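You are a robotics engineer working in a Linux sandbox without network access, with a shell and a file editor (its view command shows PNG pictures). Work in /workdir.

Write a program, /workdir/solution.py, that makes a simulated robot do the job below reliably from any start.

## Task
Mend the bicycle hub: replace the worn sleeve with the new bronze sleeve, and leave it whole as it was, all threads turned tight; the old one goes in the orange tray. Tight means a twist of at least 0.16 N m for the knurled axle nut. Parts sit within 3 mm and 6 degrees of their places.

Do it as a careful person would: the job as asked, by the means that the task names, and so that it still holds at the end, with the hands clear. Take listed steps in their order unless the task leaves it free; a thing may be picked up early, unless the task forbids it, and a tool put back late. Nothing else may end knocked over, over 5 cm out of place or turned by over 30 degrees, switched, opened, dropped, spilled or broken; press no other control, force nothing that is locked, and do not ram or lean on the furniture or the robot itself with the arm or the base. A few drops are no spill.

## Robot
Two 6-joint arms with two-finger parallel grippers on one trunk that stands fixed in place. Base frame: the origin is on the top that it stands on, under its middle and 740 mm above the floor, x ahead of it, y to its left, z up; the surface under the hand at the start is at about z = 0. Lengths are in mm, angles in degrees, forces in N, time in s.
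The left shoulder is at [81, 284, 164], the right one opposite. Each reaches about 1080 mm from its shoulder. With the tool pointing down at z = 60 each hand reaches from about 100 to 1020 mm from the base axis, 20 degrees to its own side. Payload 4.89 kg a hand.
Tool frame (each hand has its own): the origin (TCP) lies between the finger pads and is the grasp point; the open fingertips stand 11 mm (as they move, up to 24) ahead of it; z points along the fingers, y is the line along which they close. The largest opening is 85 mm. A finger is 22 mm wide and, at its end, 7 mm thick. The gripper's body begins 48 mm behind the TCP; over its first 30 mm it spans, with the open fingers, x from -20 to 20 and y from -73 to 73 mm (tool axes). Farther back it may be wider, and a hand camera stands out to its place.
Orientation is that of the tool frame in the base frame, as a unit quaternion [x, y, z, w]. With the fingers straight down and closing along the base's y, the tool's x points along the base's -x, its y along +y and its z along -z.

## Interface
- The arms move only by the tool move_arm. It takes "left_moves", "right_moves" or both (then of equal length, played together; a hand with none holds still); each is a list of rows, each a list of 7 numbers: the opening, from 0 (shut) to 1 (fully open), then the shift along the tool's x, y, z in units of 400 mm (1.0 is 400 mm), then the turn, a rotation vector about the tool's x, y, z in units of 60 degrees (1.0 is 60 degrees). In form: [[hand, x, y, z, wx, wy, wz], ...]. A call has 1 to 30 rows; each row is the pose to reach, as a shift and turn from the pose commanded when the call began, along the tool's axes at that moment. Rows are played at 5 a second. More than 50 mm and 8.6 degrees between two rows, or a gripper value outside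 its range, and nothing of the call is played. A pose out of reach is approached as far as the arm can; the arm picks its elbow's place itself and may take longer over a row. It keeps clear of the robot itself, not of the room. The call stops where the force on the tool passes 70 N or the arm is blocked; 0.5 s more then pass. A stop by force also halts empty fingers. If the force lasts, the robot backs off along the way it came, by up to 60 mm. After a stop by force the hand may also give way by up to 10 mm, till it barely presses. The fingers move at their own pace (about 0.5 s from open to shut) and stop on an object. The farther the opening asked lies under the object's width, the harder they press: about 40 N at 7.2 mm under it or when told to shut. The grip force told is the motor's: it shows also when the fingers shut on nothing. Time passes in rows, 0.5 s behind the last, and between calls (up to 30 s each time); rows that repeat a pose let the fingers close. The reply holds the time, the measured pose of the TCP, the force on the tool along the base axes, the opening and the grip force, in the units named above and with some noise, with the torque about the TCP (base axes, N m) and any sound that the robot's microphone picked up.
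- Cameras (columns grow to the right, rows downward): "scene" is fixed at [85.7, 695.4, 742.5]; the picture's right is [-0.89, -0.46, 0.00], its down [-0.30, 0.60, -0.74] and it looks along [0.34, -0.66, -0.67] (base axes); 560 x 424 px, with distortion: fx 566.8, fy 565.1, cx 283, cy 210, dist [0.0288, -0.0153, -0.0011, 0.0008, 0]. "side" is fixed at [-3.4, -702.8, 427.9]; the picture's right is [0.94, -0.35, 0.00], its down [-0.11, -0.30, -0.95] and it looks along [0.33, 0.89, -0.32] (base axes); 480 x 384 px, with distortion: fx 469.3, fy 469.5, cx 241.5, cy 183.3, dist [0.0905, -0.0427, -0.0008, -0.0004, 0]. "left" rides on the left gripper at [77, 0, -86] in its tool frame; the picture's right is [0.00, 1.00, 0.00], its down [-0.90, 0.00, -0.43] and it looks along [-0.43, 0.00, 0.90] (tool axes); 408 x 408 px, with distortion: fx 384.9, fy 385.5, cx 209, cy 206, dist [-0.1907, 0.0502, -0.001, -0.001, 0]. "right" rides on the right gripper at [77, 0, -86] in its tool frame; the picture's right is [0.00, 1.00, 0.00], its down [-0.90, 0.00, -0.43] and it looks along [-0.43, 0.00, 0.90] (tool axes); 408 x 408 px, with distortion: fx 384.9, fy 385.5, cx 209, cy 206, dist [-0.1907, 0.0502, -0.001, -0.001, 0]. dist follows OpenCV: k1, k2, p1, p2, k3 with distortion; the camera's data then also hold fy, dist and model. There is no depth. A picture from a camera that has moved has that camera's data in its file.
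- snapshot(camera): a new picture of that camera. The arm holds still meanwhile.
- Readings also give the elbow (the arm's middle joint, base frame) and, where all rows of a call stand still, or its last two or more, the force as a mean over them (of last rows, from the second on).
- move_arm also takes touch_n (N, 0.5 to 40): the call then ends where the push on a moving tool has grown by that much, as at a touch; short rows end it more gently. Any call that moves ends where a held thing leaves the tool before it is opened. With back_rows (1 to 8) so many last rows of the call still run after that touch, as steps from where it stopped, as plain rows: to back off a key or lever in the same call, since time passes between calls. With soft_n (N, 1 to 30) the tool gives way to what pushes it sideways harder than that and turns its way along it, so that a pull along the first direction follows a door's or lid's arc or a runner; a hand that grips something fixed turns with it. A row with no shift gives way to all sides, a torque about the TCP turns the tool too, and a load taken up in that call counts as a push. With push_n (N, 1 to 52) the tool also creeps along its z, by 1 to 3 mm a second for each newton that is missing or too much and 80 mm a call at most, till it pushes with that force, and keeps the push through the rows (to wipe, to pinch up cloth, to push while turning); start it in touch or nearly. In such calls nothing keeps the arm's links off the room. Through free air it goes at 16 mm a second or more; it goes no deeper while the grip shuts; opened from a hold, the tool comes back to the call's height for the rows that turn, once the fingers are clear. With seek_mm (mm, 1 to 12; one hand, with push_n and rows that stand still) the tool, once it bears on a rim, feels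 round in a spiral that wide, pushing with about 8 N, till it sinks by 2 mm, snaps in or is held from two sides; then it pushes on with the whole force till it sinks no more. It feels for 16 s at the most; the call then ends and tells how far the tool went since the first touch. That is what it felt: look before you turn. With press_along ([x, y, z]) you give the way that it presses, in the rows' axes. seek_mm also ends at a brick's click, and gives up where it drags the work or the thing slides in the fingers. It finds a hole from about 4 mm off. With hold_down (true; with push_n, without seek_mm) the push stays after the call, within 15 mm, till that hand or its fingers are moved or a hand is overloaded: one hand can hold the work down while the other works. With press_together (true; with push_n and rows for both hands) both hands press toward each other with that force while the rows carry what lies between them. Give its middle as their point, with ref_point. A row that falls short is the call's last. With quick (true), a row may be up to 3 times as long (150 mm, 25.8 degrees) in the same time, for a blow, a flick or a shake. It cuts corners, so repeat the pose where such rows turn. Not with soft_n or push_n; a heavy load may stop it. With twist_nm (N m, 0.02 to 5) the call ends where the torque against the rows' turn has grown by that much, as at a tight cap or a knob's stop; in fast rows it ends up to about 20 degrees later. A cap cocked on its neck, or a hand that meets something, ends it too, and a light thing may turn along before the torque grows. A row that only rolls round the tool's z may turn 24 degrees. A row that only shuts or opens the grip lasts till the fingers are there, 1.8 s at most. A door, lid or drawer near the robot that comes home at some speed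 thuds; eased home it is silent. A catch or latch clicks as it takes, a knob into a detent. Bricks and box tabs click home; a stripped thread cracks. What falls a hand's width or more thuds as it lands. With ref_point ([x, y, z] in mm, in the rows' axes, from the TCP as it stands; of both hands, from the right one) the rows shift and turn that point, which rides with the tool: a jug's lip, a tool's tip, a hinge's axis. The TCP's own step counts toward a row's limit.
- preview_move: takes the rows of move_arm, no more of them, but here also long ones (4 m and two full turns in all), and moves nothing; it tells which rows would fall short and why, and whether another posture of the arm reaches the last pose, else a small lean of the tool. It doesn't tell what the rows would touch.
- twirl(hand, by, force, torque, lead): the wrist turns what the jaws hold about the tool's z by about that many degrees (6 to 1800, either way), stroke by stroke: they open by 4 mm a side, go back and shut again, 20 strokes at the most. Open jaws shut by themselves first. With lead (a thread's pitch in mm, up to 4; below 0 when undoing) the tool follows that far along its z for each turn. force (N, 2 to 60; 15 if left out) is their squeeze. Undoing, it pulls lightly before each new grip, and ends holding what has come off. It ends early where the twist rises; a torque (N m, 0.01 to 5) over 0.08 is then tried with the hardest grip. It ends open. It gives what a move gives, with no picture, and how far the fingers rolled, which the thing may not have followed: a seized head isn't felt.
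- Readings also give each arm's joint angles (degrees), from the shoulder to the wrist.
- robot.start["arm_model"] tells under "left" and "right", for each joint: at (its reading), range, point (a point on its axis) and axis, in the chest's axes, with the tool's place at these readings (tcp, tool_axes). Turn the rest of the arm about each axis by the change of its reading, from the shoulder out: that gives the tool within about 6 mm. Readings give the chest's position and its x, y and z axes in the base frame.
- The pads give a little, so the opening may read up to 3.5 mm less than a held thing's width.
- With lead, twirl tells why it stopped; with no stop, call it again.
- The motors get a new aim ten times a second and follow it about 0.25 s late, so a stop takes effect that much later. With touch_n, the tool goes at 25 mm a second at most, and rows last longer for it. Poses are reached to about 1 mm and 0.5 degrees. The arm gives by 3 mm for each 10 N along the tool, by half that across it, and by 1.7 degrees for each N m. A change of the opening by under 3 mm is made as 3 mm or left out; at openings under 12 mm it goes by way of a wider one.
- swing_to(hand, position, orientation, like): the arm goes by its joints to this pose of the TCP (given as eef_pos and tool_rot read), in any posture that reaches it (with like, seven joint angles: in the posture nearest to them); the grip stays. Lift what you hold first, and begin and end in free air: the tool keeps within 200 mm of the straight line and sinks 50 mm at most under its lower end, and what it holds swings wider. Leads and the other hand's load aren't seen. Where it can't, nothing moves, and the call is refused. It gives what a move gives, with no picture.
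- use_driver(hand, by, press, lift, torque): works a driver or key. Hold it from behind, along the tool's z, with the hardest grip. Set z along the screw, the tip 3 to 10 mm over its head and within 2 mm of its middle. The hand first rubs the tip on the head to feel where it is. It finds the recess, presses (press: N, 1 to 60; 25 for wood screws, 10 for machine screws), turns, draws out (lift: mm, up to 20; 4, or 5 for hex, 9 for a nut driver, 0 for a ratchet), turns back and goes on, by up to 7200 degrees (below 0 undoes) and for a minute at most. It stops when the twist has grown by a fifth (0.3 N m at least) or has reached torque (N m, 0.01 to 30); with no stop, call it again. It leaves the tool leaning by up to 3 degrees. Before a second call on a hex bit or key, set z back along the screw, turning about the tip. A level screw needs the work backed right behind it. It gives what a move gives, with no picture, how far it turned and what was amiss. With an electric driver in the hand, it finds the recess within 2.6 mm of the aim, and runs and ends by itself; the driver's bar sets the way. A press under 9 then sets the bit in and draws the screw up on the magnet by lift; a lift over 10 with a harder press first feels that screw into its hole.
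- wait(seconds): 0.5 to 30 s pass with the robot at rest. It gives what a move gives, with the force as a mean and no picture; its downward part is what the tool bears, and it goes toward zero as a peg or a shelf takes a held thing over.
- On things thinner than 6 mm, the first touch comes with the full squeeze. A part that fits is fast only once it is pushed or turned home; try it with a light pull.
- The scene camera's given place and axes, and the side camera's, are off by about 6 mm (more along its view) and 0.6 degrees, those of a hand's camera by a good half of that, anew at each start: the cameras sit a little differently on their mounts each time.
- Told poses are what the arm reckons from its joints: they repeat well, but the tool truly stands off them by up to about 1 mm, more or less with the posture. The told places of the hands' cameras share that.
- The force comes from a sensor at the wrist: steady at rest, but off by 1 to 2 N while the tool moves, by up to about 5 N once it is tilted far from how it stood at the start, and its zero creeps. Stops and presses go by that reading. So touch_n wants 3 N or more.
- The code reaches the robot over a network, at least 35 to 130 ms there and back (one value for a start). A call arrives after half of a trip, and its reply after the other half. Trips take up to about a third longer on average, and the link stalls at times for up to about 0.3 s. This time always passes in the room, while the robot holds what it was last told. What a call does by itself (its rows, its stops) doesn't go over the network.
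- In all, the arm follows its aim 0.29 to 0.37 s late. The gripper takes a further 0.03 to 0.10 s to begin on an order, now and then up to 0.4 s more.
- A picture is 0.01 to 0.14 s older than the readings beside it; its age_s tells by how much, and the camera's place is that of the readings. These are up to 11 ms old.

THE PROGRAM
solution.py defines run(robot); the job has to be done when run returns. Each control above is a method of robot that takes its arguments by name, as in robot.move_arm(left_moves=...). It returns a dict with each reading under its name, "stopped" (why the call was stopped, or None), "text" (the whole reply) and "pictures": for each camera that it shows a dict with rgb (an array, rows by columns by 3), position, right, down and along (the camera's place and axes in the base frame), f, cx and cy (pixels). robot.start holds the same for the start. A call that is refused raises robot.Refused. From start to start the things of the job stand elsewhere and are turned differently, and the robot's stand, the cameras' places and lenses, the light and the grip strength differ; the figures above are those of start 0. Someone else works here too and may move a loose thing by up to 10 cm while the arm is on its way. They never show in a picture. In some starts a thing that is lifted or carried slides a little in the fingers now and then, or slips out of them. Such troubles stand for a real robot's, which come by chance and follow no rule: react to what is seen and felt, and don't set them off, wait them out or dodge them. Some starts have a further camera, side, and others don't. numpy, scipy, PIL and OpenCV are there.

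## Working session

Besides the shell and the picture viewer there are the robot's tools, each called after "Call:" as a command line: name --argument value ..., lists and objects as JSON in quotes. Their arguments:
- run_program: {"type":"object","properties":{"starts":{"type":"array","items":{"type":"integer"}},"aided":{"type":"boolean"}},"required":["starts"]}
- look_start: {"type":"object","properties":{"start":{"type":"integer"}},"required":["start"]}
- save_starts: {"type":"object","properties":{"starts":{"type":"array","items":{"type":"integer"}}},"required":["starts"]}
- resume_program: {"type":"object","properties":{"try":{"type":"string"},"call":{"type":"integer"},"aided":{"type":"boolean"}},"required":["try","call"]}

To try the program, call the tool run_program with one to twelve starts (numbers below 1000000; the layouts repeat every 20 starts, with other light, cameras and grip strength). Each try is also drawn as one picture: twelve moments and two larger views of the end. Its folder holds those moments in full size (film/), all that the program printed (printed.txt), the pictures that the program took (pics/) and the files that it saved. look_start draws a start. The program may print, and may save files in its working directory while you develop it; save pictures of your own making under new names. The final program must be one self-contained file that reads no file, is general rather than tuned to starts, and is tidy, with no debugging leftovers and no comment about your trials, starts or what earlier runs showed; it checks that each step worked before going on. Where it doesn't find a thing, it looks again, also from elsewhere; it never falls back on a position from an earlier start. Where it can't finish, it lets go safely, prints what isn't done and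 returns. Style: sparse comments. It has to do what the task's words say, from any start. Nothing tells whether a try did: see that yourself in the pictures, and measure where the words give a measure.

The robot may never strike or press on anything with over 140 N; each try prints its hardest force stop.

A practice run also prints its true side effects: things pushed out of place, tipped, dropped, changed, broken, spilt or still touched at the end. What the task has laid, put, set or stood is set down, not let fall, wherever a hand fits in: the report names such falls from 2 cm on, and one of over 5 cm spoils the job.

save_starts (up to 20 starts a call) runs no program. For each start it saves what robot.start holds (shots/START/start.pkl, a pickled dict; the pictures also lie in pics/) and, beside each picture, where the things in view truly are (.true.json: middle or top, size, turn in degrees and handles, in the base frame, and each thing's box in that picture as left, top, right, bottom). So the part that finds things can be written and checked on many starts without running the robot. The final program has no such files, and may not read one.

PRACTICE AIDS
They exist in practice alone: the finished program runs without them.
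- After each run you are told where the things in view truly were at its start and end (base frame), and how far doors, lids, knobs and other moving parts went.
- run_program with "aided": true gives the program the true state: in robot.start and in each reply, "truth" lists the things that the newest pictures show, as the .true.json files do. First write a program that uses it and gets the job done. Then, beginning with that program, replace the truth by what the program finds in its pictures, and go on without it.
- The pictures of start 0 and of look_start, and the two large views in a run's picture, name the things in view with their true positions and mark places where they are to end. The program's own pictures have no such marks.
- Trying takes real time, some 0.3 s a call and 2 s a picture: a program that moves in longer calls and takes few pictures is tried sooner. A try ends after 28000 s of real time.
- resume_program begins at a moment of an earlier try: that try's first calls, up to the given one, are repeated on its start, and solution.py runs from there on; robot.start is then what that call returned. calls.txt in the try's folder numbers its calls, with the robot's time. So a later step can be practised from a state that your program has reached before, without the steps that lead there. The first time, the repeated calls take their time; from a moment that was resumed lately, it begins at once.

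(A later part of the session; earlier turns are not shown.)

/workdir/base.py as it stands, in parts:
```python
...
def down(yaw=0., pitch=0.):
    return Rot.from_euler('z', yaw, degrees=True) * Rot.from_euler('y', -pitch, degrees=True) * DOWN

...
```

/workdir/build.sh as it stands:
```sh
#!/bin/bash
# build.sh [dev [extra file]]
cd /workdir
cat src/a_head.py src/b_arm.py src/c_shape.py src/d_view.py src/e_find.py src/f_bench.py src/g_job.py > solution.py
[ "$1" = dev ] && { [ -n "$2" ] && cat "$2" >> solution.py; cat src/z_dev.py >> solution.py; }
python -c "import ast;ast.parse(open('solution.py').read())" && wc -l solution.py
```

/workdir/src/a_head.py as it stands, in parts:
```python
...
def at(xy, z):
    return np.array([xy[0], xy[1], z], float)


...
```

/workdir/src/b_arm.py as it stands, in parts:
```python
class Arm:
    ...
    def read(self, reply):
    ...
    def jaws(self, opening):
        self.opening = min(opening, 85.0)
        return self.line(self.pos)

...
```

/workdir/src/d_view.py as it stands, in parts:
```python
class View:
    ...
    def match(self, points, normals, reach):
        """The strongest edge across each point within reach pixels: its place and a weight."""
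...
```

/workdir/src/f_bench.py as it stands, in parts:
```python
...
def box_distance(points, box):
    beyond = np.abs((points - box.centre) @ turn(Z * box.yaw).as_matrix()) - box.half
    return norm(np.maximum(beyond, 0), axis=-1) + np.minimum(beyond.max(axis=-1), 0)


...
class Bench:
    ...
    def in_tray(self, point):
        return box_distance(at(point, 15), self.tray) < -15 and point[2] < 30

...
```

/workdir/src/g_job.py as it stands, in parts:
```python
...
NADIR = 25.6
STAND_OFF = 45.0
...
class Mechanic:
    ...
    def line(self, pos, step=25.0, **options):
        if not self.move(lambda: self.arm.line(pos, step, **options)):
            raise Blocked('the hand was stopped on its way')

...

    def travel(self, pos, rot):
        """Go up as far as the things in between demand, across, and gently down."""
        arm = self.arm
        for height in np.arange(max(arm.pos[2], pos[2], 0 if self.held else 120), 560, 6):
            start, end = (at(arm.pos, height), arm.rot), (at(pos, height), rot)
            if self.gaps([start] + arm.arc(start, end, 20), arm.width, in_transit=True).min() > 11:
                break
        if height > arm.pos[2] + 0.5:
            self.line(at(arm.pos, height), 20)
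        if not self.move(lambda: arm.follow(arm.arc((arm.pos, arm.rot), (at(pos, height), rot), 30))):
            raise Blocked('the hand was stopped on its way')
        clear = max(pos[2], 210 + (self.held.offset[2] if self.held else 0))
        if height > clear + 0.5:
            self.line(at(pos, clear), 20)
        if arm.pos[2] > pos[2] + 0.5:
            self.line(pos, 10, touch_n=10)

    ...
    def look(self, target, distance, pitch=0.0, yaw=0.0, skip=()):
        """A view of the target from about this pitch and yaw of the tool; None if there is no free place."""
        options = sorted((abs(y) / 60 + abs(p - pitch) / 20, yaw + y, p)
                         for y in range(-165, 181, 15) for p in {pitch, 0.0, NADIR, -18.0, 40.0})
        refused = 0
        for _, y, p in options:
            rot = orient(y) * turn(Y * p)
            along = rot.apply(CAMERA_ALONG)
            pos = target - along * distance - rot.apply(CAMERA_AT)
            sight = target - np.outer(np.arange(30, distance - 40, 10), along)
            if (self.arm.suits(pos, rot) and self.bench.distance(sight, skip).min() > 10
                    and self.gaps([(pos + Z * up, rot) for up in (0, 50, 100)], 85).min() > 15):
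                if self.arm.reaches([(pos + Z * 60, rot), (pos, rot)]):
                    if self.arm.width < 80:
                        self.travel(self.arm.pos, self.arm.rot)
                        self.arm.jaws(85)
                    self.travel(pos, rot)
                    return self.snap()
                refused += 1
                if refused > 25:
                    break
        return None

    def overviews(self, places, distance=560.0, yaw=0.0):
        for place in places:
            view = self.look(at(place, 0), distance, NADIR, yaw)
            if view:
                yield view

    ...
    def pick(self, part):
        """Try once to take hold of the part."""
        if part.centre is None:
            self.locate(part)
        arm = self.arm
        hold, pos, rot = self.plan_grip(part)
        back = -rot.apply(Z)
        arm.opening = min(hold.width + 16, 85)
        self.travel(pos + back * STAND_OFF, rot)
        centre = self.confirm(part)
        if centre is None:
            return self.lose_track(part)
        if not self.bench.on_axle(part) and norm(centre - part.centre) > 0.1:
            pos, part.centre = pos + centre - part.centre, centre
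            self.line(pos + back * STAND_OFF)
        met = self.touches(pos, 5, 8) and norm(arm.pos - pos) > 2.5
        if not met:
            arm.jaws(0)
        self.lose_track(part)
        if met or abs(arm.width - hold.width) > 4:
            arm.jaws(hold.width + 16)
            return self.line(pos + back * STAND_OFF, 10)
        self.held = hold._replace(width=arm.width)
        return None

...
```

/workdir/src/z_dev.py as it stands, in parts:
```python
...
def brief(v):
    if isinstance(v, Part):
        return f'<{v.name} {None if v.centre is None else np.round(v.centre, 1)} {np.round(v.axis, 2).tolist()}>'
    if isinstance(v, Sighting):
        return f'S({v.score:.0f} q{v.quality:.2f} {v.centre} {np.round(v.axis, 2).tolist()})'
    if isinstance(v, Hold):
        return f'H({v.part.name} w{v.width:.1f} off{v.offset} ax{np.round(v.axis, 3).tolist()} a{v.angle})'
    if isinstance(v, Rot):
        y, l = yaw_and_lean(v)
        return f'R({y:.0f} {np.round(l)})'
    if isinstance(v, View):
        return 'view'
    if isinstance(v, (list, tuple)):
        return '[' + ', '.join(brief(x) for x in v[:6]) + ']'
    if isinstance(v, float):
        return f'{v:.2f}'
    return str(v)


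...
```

```bash
cd /workdir && python - <<'EOF'
s=open('src/z_dev.py').read()
s=s.replace("""    if isinstance(v, float):""","""    if isinstance(v, np.ndarray) and v.size > 6:
        return f'arr{v.shape}'
    if isinstance(v, float):""")
open('src/z_dev.py','w').write(s)
EOF
cat > lg.sh <<'EOF'
#!/bin/bash
# lg.sh run from_call to_call : log lines without the entry lines
awk -v a=$2 -v b=$3 '{ if (match($0,/^ *#[0-9]+/)) {s=substr($0,RSTART,RLENGTH); sub(/ *#/,"",s); n=s+0} if (n>=a && n<=b) print }' /workdir/runs/$1/log.txt | grep -v "^ *> \(look\|resting\|leaning\|plan_\|candidates\|confirm\|gauge\|fetch\|pulls\|is_seated\)\|^ \[\|^ \.\.\.\|< look\|< fetch\|< pick" | sed 's/ *$//; s/R(\(-\?[0-9]*\) \[ *-\?0\. *-\?0\. *-\?0\.\])/R\1/; s/\[0.0, 0.0, 1.0\]/Z/g; s/  \+/ /g' | cut -c1-${4:-170}
EOF
chmod +x lg.sh; ./lg.sh 012_start0 78 240
```

```text
 #78 t138 l n4 p[249.9 146.6 174.3] R133 q6 165 w28.0 F[ 0.8 -1.4 -9.7] T-0.01
 #79 t139 l n1 p[249.9 146.6 174.3] R133 q6 165 w28.0 F[-0.8 -0.4 -0.9] T0.0
 < pulls_free = False cpu 0.0
 #80 t140 l n1 p[249.9 146.6 174.3] R133 q6 165 w40.0 F[ 0. -0.9 -0.1] T0.01
 #81 t144 l n15 p[249.8 146.3 174. ] R163 q6 -165 w40.0 F[ 0.2 -0.4 -0.2] T-0.01
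 #82 t145 l n1 p[250.1 146.8 174.2] R163 q6 -165 w28.0 F[ 0.2 -0.5 0.3] T0.0
 #83 t149 l n15 p[249.6 146.6 175.3] R133 q6 165 w28.0 F[ 0.1 -0.5 -0.6] T-0.02
 #84 t150 l n2 p[249.6 146.6 175.2] R133 q6 165 w28.0 F[ 0. -0.4 -0.5] T-0.02
 #85 t152 l n4 p[249.7 146.6 178.7] R133 q6 165 w28.0 F[ 0. -0.7 -0.8] T-0.01
 < pulls_free = True cpu 0.0
 #86 t153 l n3 p[249.6 146.5 190.4] R133 q6 165 w28.0 F[ 0. -0.7 -1.2] T-0.02
 #87 t156 l n8 p[250. 146.6 190.8] R-31 q6 0 w28.0 F[ 0.2 -0.4 -0.4] T-0.01
 < unscrew = None cpu 0.8
 > set_down []
 < plan_place = [[302.2 -5.6 26. ], R0, 0] cpu 0.2
 #89 t158 l n6 p[302. -5.6 190.8] R-0 q6 44 w28.0 F[ 0.2 0.2 -0.3] T0.01
 #90 t164 l n14 {'touch_n': 10} p[302. -5.2 56. ] R-0 q6 44 w28.0 F[-0.2 -0.3 -0.2] T0.0
 #91 t167 l n13 {'touch_n': 4} p[302.2 -5.1 26.1] R-0 q6 44 w28.0 F[ 0.6 -0.2 0.6] T0.02 stopped in row 12 (left hand): the force on the tool changed
 #92 t168 l n1 p[302.1 -5.1 26. ] R-0 q6 44 w43.2 F[ 0.3 -0.2 0.1] T0.02
 #93 t170 l n5 p[301.6 -5.1 70.8] R-0 q6 44 w43.2 F[ 0.3 -0.8 -0.3] T-0.03
 < set_down = None cpu 0.3
< take_off = None cpu 1.1
> take_off [<sprocket [250.1 146.4 129. ] Z>]
 > pick [<sprocket [250.1 146.4 129. ] Z>]
 < plan_grip = [H(sprocket w29.0 off[ 0. 0. 22.5] ax[-0.0, -0.0, -1.0] a0), [250.1 146.4 151.5], R0] cpu 0.2
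 #94 t172 l n7 p[302. -5.2 196.9] R-0 q6 44 w46.0 F[ 0. -0.5 -0.4] T-0.02
 #95 t174 l n6 p[249.8 146.7 196.7] R-0 q6 31 w46.0 F[ 0.2 -0.8 0.1] T0.01
 #96 PIC 10
 truth sprocket [250.0, 147.0, 129.0] tilt 0 [119.0, 139.0]
 S(197 q0.53 [249.9 146.4 129. ] Z)
 < confirm = [249.9 146.4 129. ] cpu 0.5
 #97 t177 l n9 {'touch_n': 8} p[249.9 146.2 152. ] R-0 q6 31 w46.0 F[ 0.3 -0.4 0.3] T0.02
 #98 t179 l n1 p[249.9 146.4 151.9] R-0 q6 31 w29.2 F[-0.7 -0.7 0. ] T0.01
 > set_down []
 < plan_place = [[113.1 138.4 32.5], R0, 0] cpu 0.1
 #100 t180 l n3 p[250. 146.6 199.3] R-0 q6 31 w29.2 F[ 0. -0.7 -2.5] T-0.02
 #101 t182 l n5 p[113. 139. 199.5] R-0 q6 51 w29.2 F[ 0.6 -0.6 -2.2] T0.0
 #102 t188 l n14 {'touch_n': 10} p[113. 139.1 62.9] R-0 q6 51 w29.2 F[ 0.1 -0.5 -1.1] T0.01
 #103 t191 l n13 {'touch_n': 4} p[113.3 138.8 32.8] R-0 q6 51 w29.2 F[ 0.5 -1. 0.3] T0.0 stopped in row 13 (left hand): the force on the tool changed
 #104 t192 l n1 p[113.2 138.8 32.7] R-0 q6 51 w45.5 F[ 0.3 -0.7 0. ] T0.0
 #105 t194 l n5 p[113.2 139.2 78.1] R-0 q6 51 w45.5 F[ 0.4 -0.3 -0.6] T-0.02
 < set_down = None cpu 0.4
< take_off = None cpu 1.1
> take_off [<bearing [250.1 146.4 113. ] Z>]
 > pick [<bearing [250.1 146.4 113. ] Z>]
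 < plan_grip = [H(bearing w31.0 off[ 0. 0. 22.5] ax[-0.0, -0.0, -1.0] a0), [250.1 146.4 135.5], R0] cpu 0.1
 #106 t196 l n6 p[113.1 139. 186.3] R-0 q6 51 w45.5 F[ 0.4 -0.1 -0.3] T-0.01
 #107 t198 l n5 p[250.6 146.1 186.7] R-0 q6 31 w45.5 F[ 0.2 -0.6 0.1] T-0.01
 #108 t199 l n1 {'touch_n': 10} p[250. 147.1 180.5] R-0 q6 31 w45.5 F[ 0.1 -0.3 0. ] T0.01
 #109 PIC 11
 truth bearing [250.0, 147.0, 113.0] tilt 0 [107.0, 119.0]
 S(254 q0.75 [250.3 146.2 113. ] Z)
 < confirm = [250.3 146.2 113. ] cpu 0.4
 #110 t202 l n9 {'touch_n': 8} p[250.5 146.5 135.8] R-0 q6 31 w45.5 F[ 0.4 -0.6 0.4] T0.02
 #111 t204 l n1 p[250.5 146.5 135.7] R-0 q6 31 w31.2 F[ 0.1 -0.4 0.6] T0.01
 > set_down []
 < plan_place = [[365.2 378.4 28.5], R-45, 0] cpu 0.1
 #113 t206 l n3 p[250.2 146.8 195.6] R-0 q6 31 w31.2 F[ 0.1 -0.1 -0.9] T-0.02
 #114 t209 l n10 p[364.8 378.7 195.3] R-45 q6 -63 w31.2 F[ 0.3 -0.7 -0.3] T-0.01
 #115 t215 l n14 {'touch_n': 10} p[364.9 378.3 58.6] R-45 q6 -63 w31.2 F[ 0.3 -0.2 -0.2] T0.02
 #116 t218 l n13 {'touch_n': 4} p[365.6 378.7 28.6] R-45 q6 -63 w31.2 F[ 0.2 -0.6 0.8] T0.03 stopped in row 13 (left hand): the force on the tool changed
 #117 t219 l n1 p[365.5 378.7 28.5] R-45 q6 -63 w47.5 F[ 0. -0.7 0.5] T0.03
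 #118 t221 l n5 p[364.8 378.3 73.3] R-45 q6 -63 w47.5 F[ 0.4 -0.5 -0.4] T0.01
 < set_down = None cpu 0.5
< take_off = None cpu 1.1
> take_off [<hub shell [250.1 146.4 76.2] Z>]
 > pick [<hub shell [250.1 146.4 76.2] Z>]
 < plan_grip = [H(hub shell w42.0 off[ 0. 0. 46.4] ax[-0.0, -0.0, -1.0] a0), [250.1 146.4 122.5], R0] cpu 0.2
 #119 t223 l n6 p[365.4 378.3 185.1] R-45 q6 -63 w58.5 F[ 0.3 -0.4 -0.6] T-0.01
 #120 t226 l n10 p[250.5 146.6 185.3] R-0 q6 31 w58.5 F[ 0.3 -0.6 -0.8] T-0.01
 #121 t227 l n2 {'touch_n': 10} p[249.9 146.6 167.4] R-0 q6 31 w58.5 F[ 0.3 -0.2 0.5] T0.01
 #122 PIC 12
 truth hub shell [250.0, 147.0, 76.0] tilt 0 [42.0, 110.0]
 S(548 q0.75 [249.9 146.2 76.2] Z)
 < confirm = [249.9 146.2 76.2] cpu 0.3
 #123 t230 l n9 {'touch_n': 8} p[250.1 146.5 122.2] R-0 q6 31 w58.5 F[ 0.5 -0.1 0.2] T0.0
 #124 t232 l n1 p[250.1 146.5 122.3] R-0 q6 31 w42.0 F[ 0.3 -0.2 0.3] T-0.01
 > set_down []
 < plan_place = [[ 97.3 -181.6 80.5], R0, 0] cpu 0.2
 #126 t236 l n7 p[249.6 146.7 248. ] R-0 q6 31 w42.0 F[ 0.3 0. -3.2] T0.0
 #127 t239 l n15 p[ 97.1 -180.9 247.8] R-0 q6 73 w42.0 F[ 0.5 -0.3 -2.8] T0.01
 #128 t246 l n14 {'touch_n': 10} p[ 96.9 -181.4 110.2] R-0 q6 73 w42.0 F[ 0. -0.4 -2.7] T0.01
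 #129 t249 l n13 {'touch_n': 4} p[ 97.2 -181.2 80.1] R-0 q6 73 w42.0 F[ 0. -0.4 -2.2] T0.0 stopped in row 12 (left hand): the force on the tool changed
 #130 t250 l n1 p[ 97.2 -181.1 80. ] R-0 q6 73 w58.5 F[ 0.1 -0.3 0.2] T0.0
 #131 t252 l n5 p[ 97.3 -181.4 125. ] R-0 q6 73 w58.5 F[ 0.2 -0.2 -0.3] T0.0
 < set_down = None cpu 1.3
< take_off = None cpu 1.9
> discard [<worn sleeve [250.1 146.4 72. ] Z>]
 > find_tray []
 #133 t253 l n1 p[ 97.2 -181.3 124.9] R-0 q6 73 w58.5 F[ 0.1 -0.3 -0.3] T-0.01
 #134 t254 l n1 p[ 97.3 -181.3 124.9] R-0 q6 73 w85.2 F[ 0.3 -0.2 -0.3] T-0.01
 #135 t257 l n10 p[ 97.3 -181.2 309.2] R-0 q6 73 w85.2 F[-0.1 -0.3 -0.4] T0.0
 #136 t259 l n7 p[ 284.8 -154.6 309.5] R(-0 [-0. 26. 0.]) q6 45 w85.2 F[ 0.6 0.3 -0.4] T0.04
 #137 PIC 13
 < find_tray = None cpu 0.1
 > pick [<worn sleeve [250.1 146.4 72. ] Z>]
 < plan_grip = [H(worn sleeve w33.0 off[ 0. 0. 31.5] ax[-0.0, -0.0, -1.0] a0), [250.1 146.4 103.5], R0] cpu 0.4
 #138 t262 l n11 p[249.7 146.3 309.4] R0 q6 31 w49.2 F[ 0.6 -0.8 -0.1] T0.0
 #139 t264 l n5 p[249.9 147.1 210.4] R0 q6 31 w49.2 F[ 0.5 -0.1 -0.2] T0.02
 #140 t267 l n7 {'touch_n': 10} p[250. 146.9 149.2] R0 q6 31 w49.2 F[ 0.4 -0.3 0. ] T0.01
 #141 PIC 14
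 truth worn sleeve [250.0, 147.0, 72.0] tilt 0 [54.0, 90.0]
 S(243 q0.60 [249.2 146.6 72. ] Z)
 < confirm = [249.2 146.6 72. ] cpu 0.5
 #142 t270 l n9 {'touch_n': 8} p[250.4 146.5 104. ] R0 q6 31 w49.2 F[ 0.2 -0.3 0.2] T0.02
 #143 t272 l n1 p[250.4 146.5 104. ] R0 q6 31 w33.2 F[ 0.1 -0.5 0. ] T0.02
 > set_down [[[ 251.3 -154. 4. ]]]
 < plan_place = [[ 251.3 -154. 53.5], R0, 0] cpu 0.2
 #145 t275 l n6 p[249.7 147.1 218. ] R0 q6 31 w33.2 F[ 0.5 -0.2 -2.3] T-0.01
 #146 t278 l n11 p[ 251.1 -153.6 217.7] R0 q6 59 w33.2 F[ 0.3 -0.1 -2.3] T0.0
 #147 t284 l n14 {'touch_n': 10} p[ 251.1 -153.4 83.6] R0 q6 59 w33.2 F[ 0.7 -0.9 -1.7] T0.01
 #148 PIC 15
 truth worn sleeve [251.0, -153.0, 51.0] tilt 1 [33.0, 69.0]
 #149 t287 l n13 {'touch_n': 4} p[ 251.3 -153.9 54.5] R0 q6 59 w33.2 F[ 0. -0.4 -2.2] T0.03 stopped in row 13 (left hand): the force on the tool changed
 #150 t288 l n1 p[ 251.3 -153.9 54.5] R0 q6 59 w48.8 F[ 0. -0.4 0.1] T0.03
 #151 t290 l n5 p[ 251.1 -153.7 99.1] R0 q6 59 w48.8 F[ 0.1 -0.4 -0.2] T-0.01
 < set_down = None cpu 1.0
 #152 PIC 16
 truth worn sleeve [251.0, -154.0, 22.0] tilt 0 [4.0, 40.0]
 S(324 q0.80 [ 250.2 -154.3 22. ] Z)
 < confirm = [ 250.2 -154.3 22. ] cpu 0.5
 > find_tray []
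 #154 t292 l n2 p[ 251.1 -153.6 120.5] R0 q6 59 w48.8 F[ 0.2 -0.8 -0.2] T-0.01
 #155 t293 l n1 p[ 251.1 -153.6 120.1] R0 q6 59 w48.8 F[ 0.2 -0.7 -0.5] T0.0
 #156 t295 l n3 {'touch_n': 10} p[ 251. -153.6 99.7] R0 q6 59 w48.8 F[ 0.4 -0.6 0.3] T0.03
 #157 t296 l n1 p[ 251. -153.6 99.6] R0 q6 59 w84.8 F[ 0.3 -0.7 0.3] T0.02
 #158 t300 l n18 p[ 250.9 -153.5 449.2] R0 q6 59 w84.8 F[ 0.3 -0.6 -0.7] T0.0
 #159 t304 l n18 p[322.2 259.5 449.2] R(0 [-0. 26. 0.]) q6 4 w84.8 F[ 1.3 0.2 -0.3] T0.05
 #160 PIC 17
 #162 t308 l n11 p[322.3 -10.3 449.6] R(0 [ 0. 26. -0.]) q6 33 w84.8 F[ 1. 0.5 -0.6] T0.07
 #163 PIC 18
 truth worn sleeve [251.0, -154.0, 22.0] tilt 0 [4.0, 40.0]
 < find_tray = None cpu 0.5
 > pick [<worn sleeve [ 251.3 -154. 22. ] Z>]
 < plan_grip = [H(worn sleeve w33.0 off[ 0. 0. 31.5] ax[-0.0, -0.0, -1.0] a0), [ 251.3 -154. 53.5], R0] cpu 1.0
 #165 t311 l n6 p[ 251.2 -154.4 449. ] R-0 q6 59 w48.8 F[ 0.5 -0.1 -0.2] T0.01
 #166 t314 l n12 p[ 251. -154.2 210.1] R-0 q6 59 w48.8 F[ 0.4 -0.3 0. ] T0.01
 #167 t319 l n12 {'touch_n': 10} p[ 251.1 -154. 99.1] R-0 q6 59 w48.8 F[ 0. -0.7 0.2] T0.01
 #168 PIC 19
 truth worn sleeve [251.0, -154.0, 22.0] tilt 0 [4.0, 40.0]
 S(321 q0.80 [ 250.3 -154.4 22. ] Z)
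 < confirm = [ 250.3 -154.4 22. ] cpu 0.5
 #169 t321 l n1 p[ 250.2 -154.4 98.8] R-0 q6 59 w48.8 F[ 0.1 -0.4 0.2] T0.0
 #170 t323 l n9 {'touch_n': 8} p[ 250.1 -154.5 53.8] R-0 q6 59 w48.8 F[-0.3 -0.3 0.2] T0.02
 #171 t325 l n1 p[ 250. -154.5 53.8] R-0 q6 59 w33.2 F[ 0.4 -0.5 0.4] T0.02
 > set_down [[[ 251.9 -153.3 4. ]]]
 < plan_place = [[ 251.9 -153.3 53.5], R0, 0] cpu 0.2
 #173 t326 l n2 p[ 249.8 -154.4 83.2] R-0 q6 59 w33.2 F[ 0.4 -0.6 -2.6] T-0.01
 #174 t327 l n1 p[ 251.5 -153.3 83.7] R-0 q6 59 w33.2 F[ 0.5 -0.4 -2.2] T-0.01
 #175 PIC 20
 truth worn sleeve [253.0, -153.0, 52.0] tilt 0 [34.0, 70.0]
 #176 t331 l n13 {'touch_n': 4} p[ 251.4 -153. 53.8] R-0 q6 59 w33.2 F[ 0.1 -0.3 -1.5] T0.01 stopped in row 13 (left hand): the force on the tool changed
 #177 t332 l n1 p[ 251.4 -153. 53.9] R-0 q6 59 w48.8 F[ 0. -0.4 0.2] T0.01
 #178 t334 l n5 p[ 251.5 -153.1 99.1] R-0 q6 59 w48.8 F[ 0.4 -0.6 -0.7] T-0.01
 < set_down = None cpu 0.2
 #179 PIC 21
 truth worn sleeve [253.0, -153.0, 22.0] tilt 0 [4.0, 40.0]
 S(320 q0.79 [ 251.6 -153.6 22. ] Z)
 < confirm = [ 251.6 -153.6 22. ] cpu 0.5
 > find_tray []
 #181 t336 l n2 p[ 251.3 -152.5 120. ] R-0 q6 59 w48.8 F[ 0.2 -0.6 -0.5] T-0.01
 #182 t337 l n1 p[ 251.3 -152.5 119.9] R-0 q6 59 w48.8 F[ 0.4 -0.5 -0.5] T-0.01
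 #183 t338 l n3 {'touch_n': 10} p[ 251.6 -153.1 98.9] R-0 q6 59 w48.8 F[ 0.2 -0.2 0.1] T0.02
 #184 t340 l n1 p[ 251.6 -153. 98.8] R-0 q6 59 w84.8 F[ 0.1 -0.6 0.2] T0.02
 #185 t344 l n18 p[ 251.2 -153. 449.3] R-0 q6 59 w84.8 F[ 0.2 -0.4 -0.5] T0.0
 #186 t349 l n18 p[321.9 259.8 449.2] R(0 [-0. 26. 0.]) q6 4 w84.8 F[ 1.2 -0.3 -0.8] T0.02
 #187 PIC 22
 #189 t352 l n11 p[322.4 -10. 449.5] R(0 [ 0. 26. -0.]) q6 33 w84.8 F[ 1.2 0.5 -0.8] T0.06
 #190 PIC 23
 truth worn sleeve [253.0, -153.0, 22.0] tilt 0 [4.0, 40.0]
 < find_tray = None cpu 0.6
 > pick [<worn sleeve [ 251.9 -153.3 22. ] Z>]
 < plan_grip = [H(worn sleeve w33.0 off[ 0. 0. 31.5] ax[-0.0, -0.0, -1.0] a0), [ 251.9 -153.3 53.5], R0] cpu 1.0
 #192 t355 l n6 p[ 251.5 -153.3 448.9] R-0 q6 59 w48.8 F[ 0.8 -0.3 -0.2] T0.01
 #193 t358 l n12 p[ 251.4 -152.9 210.2] R-0 q6 59 w48.8 F[ 0.1 -0.4 0. ] T0.01
 #194 t363 l n12 {'touch_n': 10} p[ 251.5 -153.1 99.1] R-0 q6 59 w48.8 F[ 0.8 -0.7 0.1] T0.02
 #195 PIC 24
 truth worn sleeve [253.0, -153.0, 22.0] tilt 0 [4.0, 40.0]
 S(321 q0.80 [ 251.8 -153.5 22. ] Z)
 < confirm = [ 251.8 -153.5 22. ] cpu 0.5
 #196 t365 l n1 p[ 251.5 -153. 99. ] R-0 q6 59 w48.8 F[ 0.6 -0.6 0.2] T0.02
 #197 t367 l n9 {'touch_n': 8} p[ 251.4 -153.2 53.9] R-0 q6 59 w48.8 F[ 0.4 -0.5 0.1] T0.02
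 #198 t369 l n1 p[ 251.3 -153.1 53.8] R-0 q6 59 w33.2 F[ 0. -0.4 0.3] T0.0
 > set_down [[[ 251.7 -154.3 4. ]]]
 < plan_place = [[ 251.7 -154.3 53.5], R0, 0] cpu 0.2
 #200 t371 l n2 p[ 251.3 -153.3 82.9] R-0 q6 59 w33.2 F[ 0.4 -0.7 -2.5] T-0.01
 #201 t372 l n1 p[ 252.1 -154.1 83.3] R-0 q6 59 w33.2 F[ 0.6 -0.3 -2.6] T-0.01
 #202 PIC 25
 truth worn sleeve [253.0, -154.0, 52.0] tilt 0 [34.0, 70.0]
 #203 t375 l n13 {'touch_n': 4} p[ 251.9 -154.2 53.7] R-0 q6 59 w33.2 F[ 0.1 -0.6 -2. ] T0.0 stopped in row 13 (left hand): the force on the tool changed
 #204 t376 l n1 p[ 251.9 -154.2 53.8] R-0 q6 59 w48.8 F[ 0.3 -0.4 -0.3] T0.01
 #205 t378 l n5 p[ 251.8 -153.9 98.5] R-0 q6 59 w48.8 F[ 0.2 -0.7 -0.5] T0.0
 < set_down = None cpu 0.2
 #206 PIC 26
 truth worn sleeve [253.0, -154.0, 22.0] tilt 0 [4.0, 40.0]
 S(321 q0.80 [ 252.2 -154.6 22. ] Z)
 < confirm = [ 252.2 -154.6 22. ] cpu 0.4
 > find_tray []
 #208 t380 l n2 p[ 251.6 -153.9 119.8] R-0 q6 59 w48.8 F[ 0. -0.4 -0.5] T0.0
 #209 t381 l n1 p[ 251.6 -153.8 119.8] R-0 q6 59 w48.8 F[-0.1 -0.3 -0.6] T0.0
 #210 t382 l n3 {'touch_n': 10} p[ 251.5 -153.8 98.9] R-0 q6 59 w48.8 F[ 0.2 -0.3 0.1] T0.02
 #211 t383 l n1 p[ 251.5 -153.9 98.6] R-0 q6 59 w84.8 F[-0.1 -0.5 0. ] T0.02
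 #212 t388 l n18 p[ 251.4 -153.9 449.4] R-0 q6 59 w84.8 F[ 0. -0.4 -0.8] T-0.03
 #213 t392 l n18 p[322.7 259.8 449.4] R(0 [-0. 26. 0.]) q6 4 w84.8 F[ 1.2 -0.1 -0.4] T0.02
 #214 PIC 27
 #216 t395 l n11 p[322.5 -10. 449.5] R(0 [ 0. 26. -0.]) q6 33 w84.8 F[ 1.2 0. -0.5] T0.02
 #217 PIC 28
 truth worn sleeve [253.0, -154.0, 22.0] tilt 0 [4.0, 40.0]
 < find_tray = None cpu 0.6
 > pick [<worn sleeve [ 251.7 -154.3 22. ] Z>]
 < plan_grip = [H(worn sleeve w33.0 off[ 0. 0. 31.5] ax[-0.0, -0.0, -1.0] a0), [ 251.7 -154.3 53.5], R0] cpu 0.9
 #219 t398 l n6 p[ 251.3 -153.9 448.7] R-0 q6 59 w48.8 F[ 0.6 -0.3 -0.5] T0.0
 #220 t402 l n12 p[ 251.5 -154.3 209.9] R-0 q6 58 w48.8 F[ 0.4 -0.5 0. ] T0.03
 #221 t407 l n12 {'touch_n': 10} p[ 251.6 -154. 98.5] R-0 q6 58 w48.8 F[ 0.8 -0.3 0.3] T0.0
 #222 PIC 29
 truth worn sleeve [253.0, -154.0, 22.0] tilt 0 [4.0, 40.0]
 S(321 q0.80 [ 252.1 -154.4 22. ] Z)
 < confirm = [ 252.1 -154.4 22. ] cpu 0.5
 #223 t408 l n1 p[ 251.6 -153.9 98.4] R-0 q6 58 w48.8 F[ 0.7 -0.4 0.3] T0.0
 #224 t411 l n9 {'touch_n': 8} p[ 252.5 -154.3 53.7] R-0 q6 58 w48.8 F[ 0.1 -0.4 0.4] T0.0
 #225 t413 l n1 p[ 252.5 -154.2 53.6] R-0 q6 58 w33.2 F[ 0.2 -0.6 0. ] T0.0
 > set_down [[[ 251.8 -154.5 4. ]]]
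 < plan_place = [[ 251.8 -154.5 53.5], R0, 0] cpu 0.2
 #227 t414 l n2 p[ 252.2 -154.1 83. ] R-0 q6 58 w33.2 F[ 0.1 -0.6 -2.5] T-0.02
 #228 t415 l n1 p[ 252.2 -154.1 83.4] R-0 q6 58 w33.2 F[ 0.3 -0.7 -2.4] T-0.02
 #229 PIC 30
 truth worn sleeve [253.0, -154.0, 52.0] tilt 0 [34.0, 70.0]
 #230 t418 l n13 {'touch_n': 4} p[ 252.1 -154.2 53.8] R-0 q6 58 w33.2 F[ 0.2 -0.3 -1.9] T0.0 stopped in row 13 (left hand): the force on the tool changed
 #231 t420 l n1 p[ 252.1 -154.2 53.9] R-0 q6 58 w48.8 F[ 0.1 -0.4 0.3] T0.0
 #232 t422 l n5 p[ 251.8 -154.1 98.6] R-0 q6 58 w48.8 F[ 0.1 -0.6 -0.7] T-0.01
 < set_down = None cpu 0.2
 #233 PIC 31
 truth worn sleeve [253.0, -154.0, 22.0] tilt 0 [4.0, 40.0]
 S(327 q0.81 [ 251.5 -154.5 22. ] Z)
 < confirm = [ 251.5 -154.5 22. ] cpu 0.5
! discard GiveUp('the worn sleeve did not stay in the tray')
Stopped: the worn sleeve did not stay in the tray. Not done: put the worn sleeve in the tray; fit the bronze sleeve; fit the hub shell; fit the bearing; fit the sprocket;
> let_go []
 #234 t426 l n16 p[ 251.9 -153.8 330.2] R-0 q6 58 w48.8 F[ 0.4 -0.5 -0.2] T-0.01
< let_go = None cpu 0.0
```

```bash
cd /workdir && python - <<'EOF'
s=open('src/f_bench.py').read()
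s=s.replace("return box_distance(at(point, 15), self.tray) < -15 and point[2] < 30","return box_distance(at(point, 15), self.tray) < -12 and point[2] < 35")
open('src/f_bench.py','w').write(s)
s=open('src/g_job.py').read()
s=s.replace('''    def travel(self, pos, rot):
        """Go up as far as the things in between demand, across, and gently down."""
        arm = self.arm
''','''    def travel(self, pos, rot, opening=0):
        """Go up as far as the things in between demand, across, and gently down."""
        arm = self.arm
''').replace("20), arm.width, in_transit=True)","20), max(arm.width, opening), in_transit=True)")
s=s.replace("""            self.line(at(arm.pos, height), 20)
        if not self.move""","""            self.line(at(arm.pos, height), 20)
        arm.opening = opening or arm.opening
        if not self.move""")
s=s.replace("""                    if self.arm.width < 80:
                        self.travel(self.arm.pos, self.arm.rot)
                        self.arm.jaws(85)
                    self.travel(pos, rot)
""","""                    self.travel(pos, rot, 85)
""")
s=s.replace("""        arm.opening = min(hold.width + 16, 85)
        self.travel(pos + back * STAND_OFF, rot)
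""","""        self.travel(pos + back * STAND_OFF, rot, min(hold.width + 16, 85))
""")
s=s.replace("""            view = self.look(at(place, 0), distance, NADIR, yaw)
""","""            view = self.look(at(place, 0), distance, NADIR, yaw, self.parts)
""")
open('src/g_job.py','w').write(s)
EOF
./build.sh dev
```

```text
1525 solution.py
```

Call:
run_program --starts '[0,4,5,6,7,8,9,10]' --aided true

```text
start 0: the program ran to its end; ended at 775 s after 385 calls; force stops 0; side effects: none; picture: runs/013_start0/film.png
truly, at the start (base frame, mm): bronze sleeve middle [200.0, 27.0, 18.0], turned -47.0 degrees; hub shell middle [250.0, 147.0, 76.0], turned -90.0 degrees; sealed bearing middle [250.0, 147.0, 113.0], turned -90.0 degrees; sprocket middle [250.0, 147.0, 129.0], turned -90.0 degrees; knurled axle nut middle [250.0, 147.0, 147.0], turned -90.0 degrees; orange tray top [250.0, -153.0, 4.0], turned -90.0 degrees; hub leaflet middle [487.0, 104.0, 133.0], turned -74.0 degrees
truly, at the end (base frame, mm): bronze sleeve middle [251.0, 147.0, 72.0], turned -49.0 degrees; hub shell middle [250.0, 146.0, 76.0], turned -120.0 degrees; sealed bearing middle [251.0, 146.0, 113.0], turned -90.0 degrees; sprocket middle [250.0, 147.0, 129.0], turned -90.0 degrees; knurled axle nut middle [250.0, 147.0, 147.0], turned 60.0 degrees; worn sleeve middle [252.0, -154.0, 22.0], turned -90.0 degrees; orange tray top [250.0, -153.0, 4.0], turned -90.0 degrees; hub leaflet middle [487.0, 104.0, 133.0], turned -74.0 degrees; puncture kit middle [170.0, -880.0, 8.0], turned -6.0 degrees; orange tray middle [250.0, -153.0, 15.0], turned -90.0 degrees
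the hub shell slipped out of the fingers; trying again
the bronze sleeve does not sit in its place; trying again
The hub is mended and the worn sleeve is in the tray.
calls 385 t 775 cpu 129 pics 54

start 4: the program ran to its end; ended at 847 s after 442 calls; force stops 0; side effects: none; picture: runs/013_start4/film.png
truly, at the start (base frame, mm): bronze sleeve middle [154.0, 104.0, 18.0], turned 17.0 degrees; hub shell middle [250.0, 147.0, 76.0], turned -90.0 degrees; sprocket middle [250.0, 147.0, 129.0], turned -90.0 degrees; knurled axle nut middle [250.0, 147.0, 147.0], turned -90.0 degrees; orange tray top [276.0, -83.0, 4.0], turned -35.0 degrees; hub leaflet middle [584.0, 119.0, 133.0], turned -108.0 degrees; orange tray middle [276.0, -83.0, 15.0], turned -35.0 degrees
truly, at the end (base frame, mm): bronze sleeve middle [251.0, 147.0, 72.0], turned 135.0 degrees; hub shell middle [250.0, 147.0, 76.0], turned -90.0 degrees; sprocket middle [250.0, 146.0, 129.0], turned -90.0 degrees; knurled axle nut middle [250.0, 147.0, 147.0], turned 52.0 degrees; worn sleeve middle [277.0, -83.0, 22.0], turned -60.0 degrees; orange tray top [276.0, -83.0, 4.0], turned -35.0 degrees; orange tray middle [276.0, -83.0, 15.0], turned -35.0 degrees; hub leaflet middle [584.0, 119.0, 133.0], turned -108.0 degrees; puncture kit middle [170.0, -880.0, 8.0], turned -6.0 degrees
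the bronze sleeve slipped out of the fingers; trying again
the bronze sleeve slipped out of the fingers; trying again
the bearing slipped out of the fingers; trying again
the bearing slipped out of the fingers; trying again
The hub is mended and the worn sleeve is in the tray.
calls 442 t 847 cpu 96 pics 64

start 5: the program ran to its end; ended at 653 s after 327 calls; force stops 0; side effects: none; picture: runs/013_start5/film.png
truly, at the start (base frame, mm): bronze sleeve middle [238.0, -28.0, 18.0], turned -180.0 degrees; hub shell middle [200.0, 97.0, 76.0], turned -90.0 degrees; sealed bearing middle [200.0, 97.0, 113.0], turned -90.0 degrees; sprocket middle [200.0, 97.0, 129.0], turned -90.0 degrees; knurled axle nut middle [200.0, 97.0, 147.0], turned -90.0 degrees; orange tray top [200.0, -203.0, 4.0], turned -90.0 degrees; hub leaflet middle [533.0, 199.0, 133.0], turned -70.0 degrees
truly, at the end (base frame, mm): bronze sleeve middle [201.0, 97.0, 72.0], turned 163.0 degrees; hub shell middle [201.0, 97.0, 76.0], turned -90.0 degrees; sealed bearing middle [201.0, 96.0, 113.0], turned -90.0 degrees; sprocket middle [201.0, 97.0, 129.0], turned -90.0 degrees; knurled axle nut middle [200.0, 97.0, 147.0], turned 69.0 degrees; worn sleeve middle [201.0, -204.0, 22.0], turned -90.0 degrees; orange tray top [200.0, -203.0, 4.0], turned -90.0 degrees; hub leaflet middle [533.0, 199.0, 133.0], turned -70.0 degrees; puncture kit middle [120.0, -930.0, 8.0], turned -6.0 degrees; orange tray middle [200.0, -203.0, 15.0], turned -90.0 degrees; valve box middle [250.0, -930.0, 8.0], turned 5.0 degrees
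the bronze sleeve does not sit in its place; trying again
The hub is mended and the worn sleeve is in the tray.
calls 327 t 653 cpu 60 pics 47

start 6: the program ran to its end; ended at 530 s after 275 calls; force stops 0; side effects: none; picture: runs/013_start6/film.png
truly, at the start (base frame, mm): bronze sleeve middle [133.0, -2.0, 18.0], turned 147.0 degrees; hub shell middle [250.0, 147.0, 76.0], turned -90.0 degrees; sprocket middle [250.0, 147.0, 129.0], turned -90.0 degrees; knurled axle nut middle [250.0, 147.0, 147.0], turned -90.0 degrees; orange tray top [329.0, -69.0, 4.0], turned -133.0 degrees; hub leaflet middle [505.0, 244.0, 133.0], turned -91.0 degrees; orange tray middle [329.0, -69.0, 15.0], turned -133.0 degrees
truly, at the end (base frame, mm): bronze sleeve middle [249.0, 148.0, 72.0], turned -80.0 degrees; hub shell middle [250.0, 147.0, 76.0], turned -90.0 degrees; sprocket middle [250.0, 147.0, 129.0], turned -90.0 degrees; knurled axle nut middle [250.0, 147.0, 147.0], turned 67.0 degrees; worn sleeve middle [330.0, -69.0, 22.0], turned -105.0 degrees; orange tray top [329.0, -69.0, 4.0], turned -133.0 degrees; hub leaflet middle [505.0, 244.0, 133.0], turned -91.0 degrees; orange tray middle [329.0, -69.0, 15.0], turned -133.0 degrees; puncture kit middle [170.0, -880.0, 8.0], turned -6.0 degrees
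The hub is mended and the worn sleeve is in the tray.
calls 275 t 530 cpu 32 pics 34

start 7: the program ran to its end; ended at 611 s after 317 calls; force stops 0; side effects: none; picture: runs/013_start7/film.png
truly, at the start (base frame, mm): bronze sleeve middle [120.0, 153.0, 18.0], turned -67.0 degrees; hub shell middle [200.0, 147.0, 76.0], turned -90.0 degrees; sprocket middle [200.0, 147.0, 129.0], turned -90.0 degrees; knurled axle nut middle [200.0, 147.0, 147.0], turned -90.0 degrees; orange tray top [253.0, -14.0, 4.0], turned 70.0 degrees; hub leaflet middle [542.0, 86.0, 133.0], turned -100.0 degrees; orange tray middle [253.0, -14.0, 15.0], turned 70.0 degrees
truly, at the end (base frame, mm): bronze sleeve middle [201.0, 147.0, 72.0], turned -66.0 degrees; hub shell middle [201.0, 147.0, 76.0], turned -90.0 degrees; sprocket middle [200.0, 146.0, 129.0], turned -89.0 degrees; knurled axle nut middle [332.0, 204.0, 8.0], turned -74.0 degrees; worn sleeve middle [256.0, -14.0, 22.0], turned -90.0 degrees; orange tray top [253.0, -14.0, 4.0], turned 70.0 degrees; hub leaflet middle [542.0, 86.0, 133.0], turned -100.0 degrees; orange tray middle [253.0, -14.0, 15.0], turned 70.0 degrees; puncture kit middle [120.0, -880.0, 8.0], turned -6.0 degrees; brown mailer left inner wall middle [170.0, -1008.0, 2.0], turned to 0.0 degrees (shut 90.0, open 0.0); valve box middle [250.0, -880.0, 8.0], turned 5.0 degrees
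truly, parts that move: brown mailer left inner wall turns from 90 (shut) to 0 (open) degrees: 0 at the start, 0 to 0 on the way, 0 at the end
the bronze sleeve does not sit in its place; trying again
Stopped: row 1 steps farther than a row can; nothing moved. Not done: screw the axle nut on tight.
calls 316 t 610 cpu 87 pics 48

start 8: the program ran to its end; ended at 594 s after 302 calls; force stops 0; side effects: none; picture: runs/013_start8/film.png
truly, at the start (base frame, mm): bronze sleeve middle [217.0, 204.0, 18.0], turned -118.0 degrees; hub shell middle [250.0, 97.0, 76.0], turned -90.0 degrees; sprocket middle [250.0, 97.0, 129.0], turned -90.0 degrees; knurled axle nut middle [250.0, 97.0, 147.0], turned -90.0 degrees; orange tray top [250.0, -203.0, 4.0], turned -90.0 degrees; hub leaflet middle [528.0, 96.0, 133.0], turned -90.0 degrees; orange tray middle [250.0, -203.0, 15.0], turned -90.0 degrees
truly, at the end (base frame, mm): bronze sleeve middle [252.0, 97.0, 72.0], turned -120.0 degrees; hub shell middle [251.0, 97.0, 76.0], turned -90.0 degrees; sprocket middle [249.0, 97.0, 129.0], turned -90.0 degrees; knurled axle nut middle [256.0, -54.0, 8.0], turned -60.0 degrees; worn sleeve middle [251.0, -203.0, 22.0], turned -90.0 degrees; orange tray top [250.0, -203.0, 4.0], turned -90.0 degrees; orange tray middle [250.0, -203.0, 15.0], turned -90.0 degrees; hub leaflet middle [528.0, 96.0, 133.0], turned -90.0 degrees; puncture kit middle [170.0, -930.0, 8.0], turned -6.0 degrees
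the bronze sleeve does not sit in its place; trying again
Stopped: row 1 steps farther than a row can; nothing moved. Not done: screw the axle nut on tight.
calls 301 t 594 cpu 63 pics 45

start 9: the program ran to its end; ended at 530 s after 272 calls; force stops 0; side effects: none; picture: runs/013_start9/film.png
truly, at the start (base frame, mm): bronze sleeve middle [215.0, -25.0, 18.0], turned 99.0 degrees; hub shell middle [200.0, 97.0, 76.0], turned -90.0 degrees; sprocket middle [200.0, 97.0, 129.0], turned -90.0 degrees; knurled axle nut middle [200.0, 97.0, 147.0], turned -90.0 degrees; orange tray top [200.0, -203.0, 4.0], turned -90.0 degrees; hub leaflet middle [437.0, 25.0, 133.0], turned -83.0 degrees
truly, at the end (base frame, mm): bronze sleeve middle [201.0, 97.0, 72.0], turned 97.0 degrees; hub shell middle [200.0, 97.0, 76.0], turned -90.0 degrees; sprocket middle [201.0, 97.0, 129.0], turned -90.0 degrees; knurled axle nut middle [206.0, -55.0, 8.0], turned -60.0 degrees; worn sleeve middle [202.0, -204.0, 22.0], turned -90.0 degrees; orange tray top [200.0, -203.0, 4.0], turned -90.0 degrees; hub leaflet middle [437.0, 25.0, 133.0], turned -83.0 degrees; orange tray middle [200.0, -203.0, 15.0], turned -90.0 degrees; puncture kit middle [120.0, -930.0, 8.0], turned -6.0 degrees; valve box middle [250.0, -930.0, 8.0], turned 5.0 degrees
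the bronze sleeve does not sit in its place; trying again
Stopped: row 1 steps farther than a row can; nothing moved. Not done: screw the axle nut on tight.
calls 271 t 530 cpu 56 pics 38

start 10: the program ran to its end; ended at 611 s after 315 calls; force stops 0; side effects: none; picture: runs/013_start10/film.png
truly, at the start (base frame, mm): bronze sleeve middle [310.0, 168.0, 18.0], turned 29.0 degrees; hub shell middle [300.0, 47.0, 76.0], turned -90.0 degrees; sprocket middle [300.0, 47.0, 129.0], turned -90.0 degrees; knurled axle nut middle [300.0, 47.0, 147.0], turned -90.0 degrees; orange tray top [300.0, -253.0, 4.0], turned -90.0 degrees; hub leaflet middle [603.0, -77.0, 133.0], turned -98.0 degrees; orange tray middle [300.0, -253.0, 15.0], turned -90.0 degrees
truly, at the end (base frame, mm): bronze sleeve middle [301.0, 47.0, 72.0], turned 29.0 degrees; hub shell middle [301.0, 47.0, 76.0], turned -90.0 degrees; sprocket middle [300.0, 47.0, 129.0], turned -90.0 degrees; knurled axle nut middle [300.0, 47.0, 147.0], turned 73.0 degrees; worn sleeve middle [301.0, -254.0, 22.0], turned -90.0 degrees; orange tray top [300.0, -253.0, 4.0], turned -90.0 degrees; hub leaflet middle [603.0, -77.0, 133.0], turned -98.0 degrees; orange tray middle [300.0, -253.0, 15.0], turned -90.0 degrees; puncture kit middle [220.0, -980.0, 8.0], turned -6.0 degrees
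the sprocket slipped out of the fingers; trying again
The hub is mended and the worn sleeve is in the tray.
calls 315 t 611 cpu 48 pics 42
```

```bash
cd /workdir; for s in 7 8 9; do ./lg.sh 013_start$s 0 999 | tail -14; echo; done; echo ======; ./lg.sh 013_start9 0 999 | grep -n "slide_on\|is_seated" | head
```

```text
! screw_on Refused('row 1 steps farther than a row can; nothing moved')
Stopped: row 1 steps farther than a row can; nothing moved. Not done: screw the axle nut on tight.
> let_go []
 > set_down []
 < plan_place = [[334.1 201.8 25.9], R-15, 0] cpu 0.2
 #310 t590 l n1 p[196.5 149. 195.2] R(129 [ 0. -5. 0.]) q6 168 w27.2 F[ 0.7 -0.7 -1. ] T-0.02
 #311 t595 l n18 p[333.4 202.7 195.7] R-14 q6 2 w27.2 F[-0.4 -0.6 -0.8] T-0.04
 #312 t601 l n14 {'touch_n': 10} p[334.2 202.5 57.9] R-14 q6 2 w27.2 F[-0.1 0.5 -0.4] T0.0
 #313 t604 l n13 {'touch_n': 4} p[334.2 202.5 32.4] R-14 q6 2 w27.2 F[ 0.4 -0.4 -0.1] T-0.03 stopped in row 11 (left hand): the force on the tool changed
 #314 t605 l n1 p[334.2 202.5 32.4] R-14 q6 2 w43.2 F[ 0.3 -0.5 -0.8] T-0.02
 #315 t606 l n5 p[333.9 202.7 77.9] R-14 q6 2 w43.2 F[ 0.3 -0.7 -1. ] T-0.03
 < set_down = None cpu 0.3
 #316 t610 l n17 p[332.1 202.5 330.6] R-14 q6 2 w43.2 F[ 0.4 -0.4 -0.4] T-0.03
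< let_go = None cpu 0.4

! screw_on Refused('row 1 steps farther than a row can; nothing moved')
Stopped: row 1 steps farther than a row can; nothing moved. Not done: screw the axle nut on tight.
> let_go []
 > set_down []
 < plan_place = [[255.8 -54.3 25.9], R0, 0] cpu 0.2
 #295 t573 l n2 p[247.5 99. 196.5] R(127 [ 0. -4. 0.]) q6 168 w27.6 F[ 0.3 0.7 -0.5] T-0.03
 #296 t577 l n16 p[256. -54.5 196.1] R0 q6 53 w27.6 F[ 0.1 0.8 -0.5] T0.0
 #297 t583 l n15 {'touch_n': 10} p[257.7 -53.8 56.1] R0 q6 53 w27.6 F[-0.2 0.5 0.3] T0.02
 #298 t586 l n13 {'touch_n': 4} p[257.9 -54. 25.3] R0 q6 53 w27.2 F[0.5 0.5 1.4] T0.01 stopped in row 13 (left hand): the force on the tool changed
 #299 t587 l n1 p[257.9 -54. 25.3] R0 q6 53 w43.2 F[0.4 0.4 1.6] T0.01
 #300 t589 l n5 p[257.6 -54. 70.4] R0 q6 53 w43.2 F[ 0.4 0.9 -0.3] T-0.02
 < set_down = None cpu 0.4
 #301 t594 l n18 p[255. -54.4 330.1] R0 q6 53 w43.2 F[-0.5 0.2 0.5] T-0.02
< let_go = None cpu 0.4

! screw_on Refused('row 1 steps farther than a row can; nothing moved')
Stopped: row 1 steps farther than a row can; nothing moved. Not done: screw the axle nut on tight.
> let_go []
 > set_down []
 < plan_place = [[208. -54.5 25.4], R0, 0] cpu 0.2
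 #265 t510 l n1 p[198.5 98.2 192.6] R(122 [-0. -4. 0.]) q6 168 w27.1 F[ 0. 0.6 -0.8] T-0.01
 #266 t514 l n16 p[207.4 -54.3 191.5] R-0 q6 57 w27.1 F[ 0.1 0.9 -1.2] T0.02
 #267 t520 l n14 {'touch_n': 10} p[208.1 -54.9 54.9] R0 q6 57 w27.1 F[-0.3 0.6 -0.4] T0.03
 #268 t523 l n13 {'touch_n': 4} p[208.2 -54.8 32.5] R0 q6 57 w27.1 F[0.4 0.4 0.6] T0.03 stopped in row 10 (left hand): the force on the tool changed
 #269 t524 l n1 p[208.1 -54.8 32.4] R0 q6 57 w43.7 F[-0.1 0.5 0.3] T0.02
 #270 t526 l n5 p[208. -54.6 77.4] R0 q6 57 w43.7 F[ 0.1 0.4 -0.8] T0.01
 < set_down = None cpu 0.4
 #271 t530 l n17 p[207.8 -54.2 329.5] R0 q6 57 w43.7 F[ 0.1 0.7 -0.7] T0.0
< let_go = None cpu 0.4

======
220:> slide_on [<bronze sleeve [219. -24.1 18. ] Z>]
249: < is_seated = False cpu 0.5 ['<bronze sleeve [201. 97.1 75.2] Z>']
250:! slide_on Slipped('the bronze sleeve does not sit in its place')
256:> slide_on [<bronze sleeve None Z>]
282:< slide_on = None cpu 23.2
283:> slide_on [<hub shell [458. 345.1 34.2] Z>]
316: < is_seated = True cpu 0.3 ['<hub shell [200.9 96.8 76.4] Z>']
317:< slide_on = None cpu 2.9
318:> slide_on [<bearing [284.7 -70.9 6. ] Z>]
346: < is_seated = True cpu 0.4 ['<bearing [201.2 96.3 114.2] Z>']
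```

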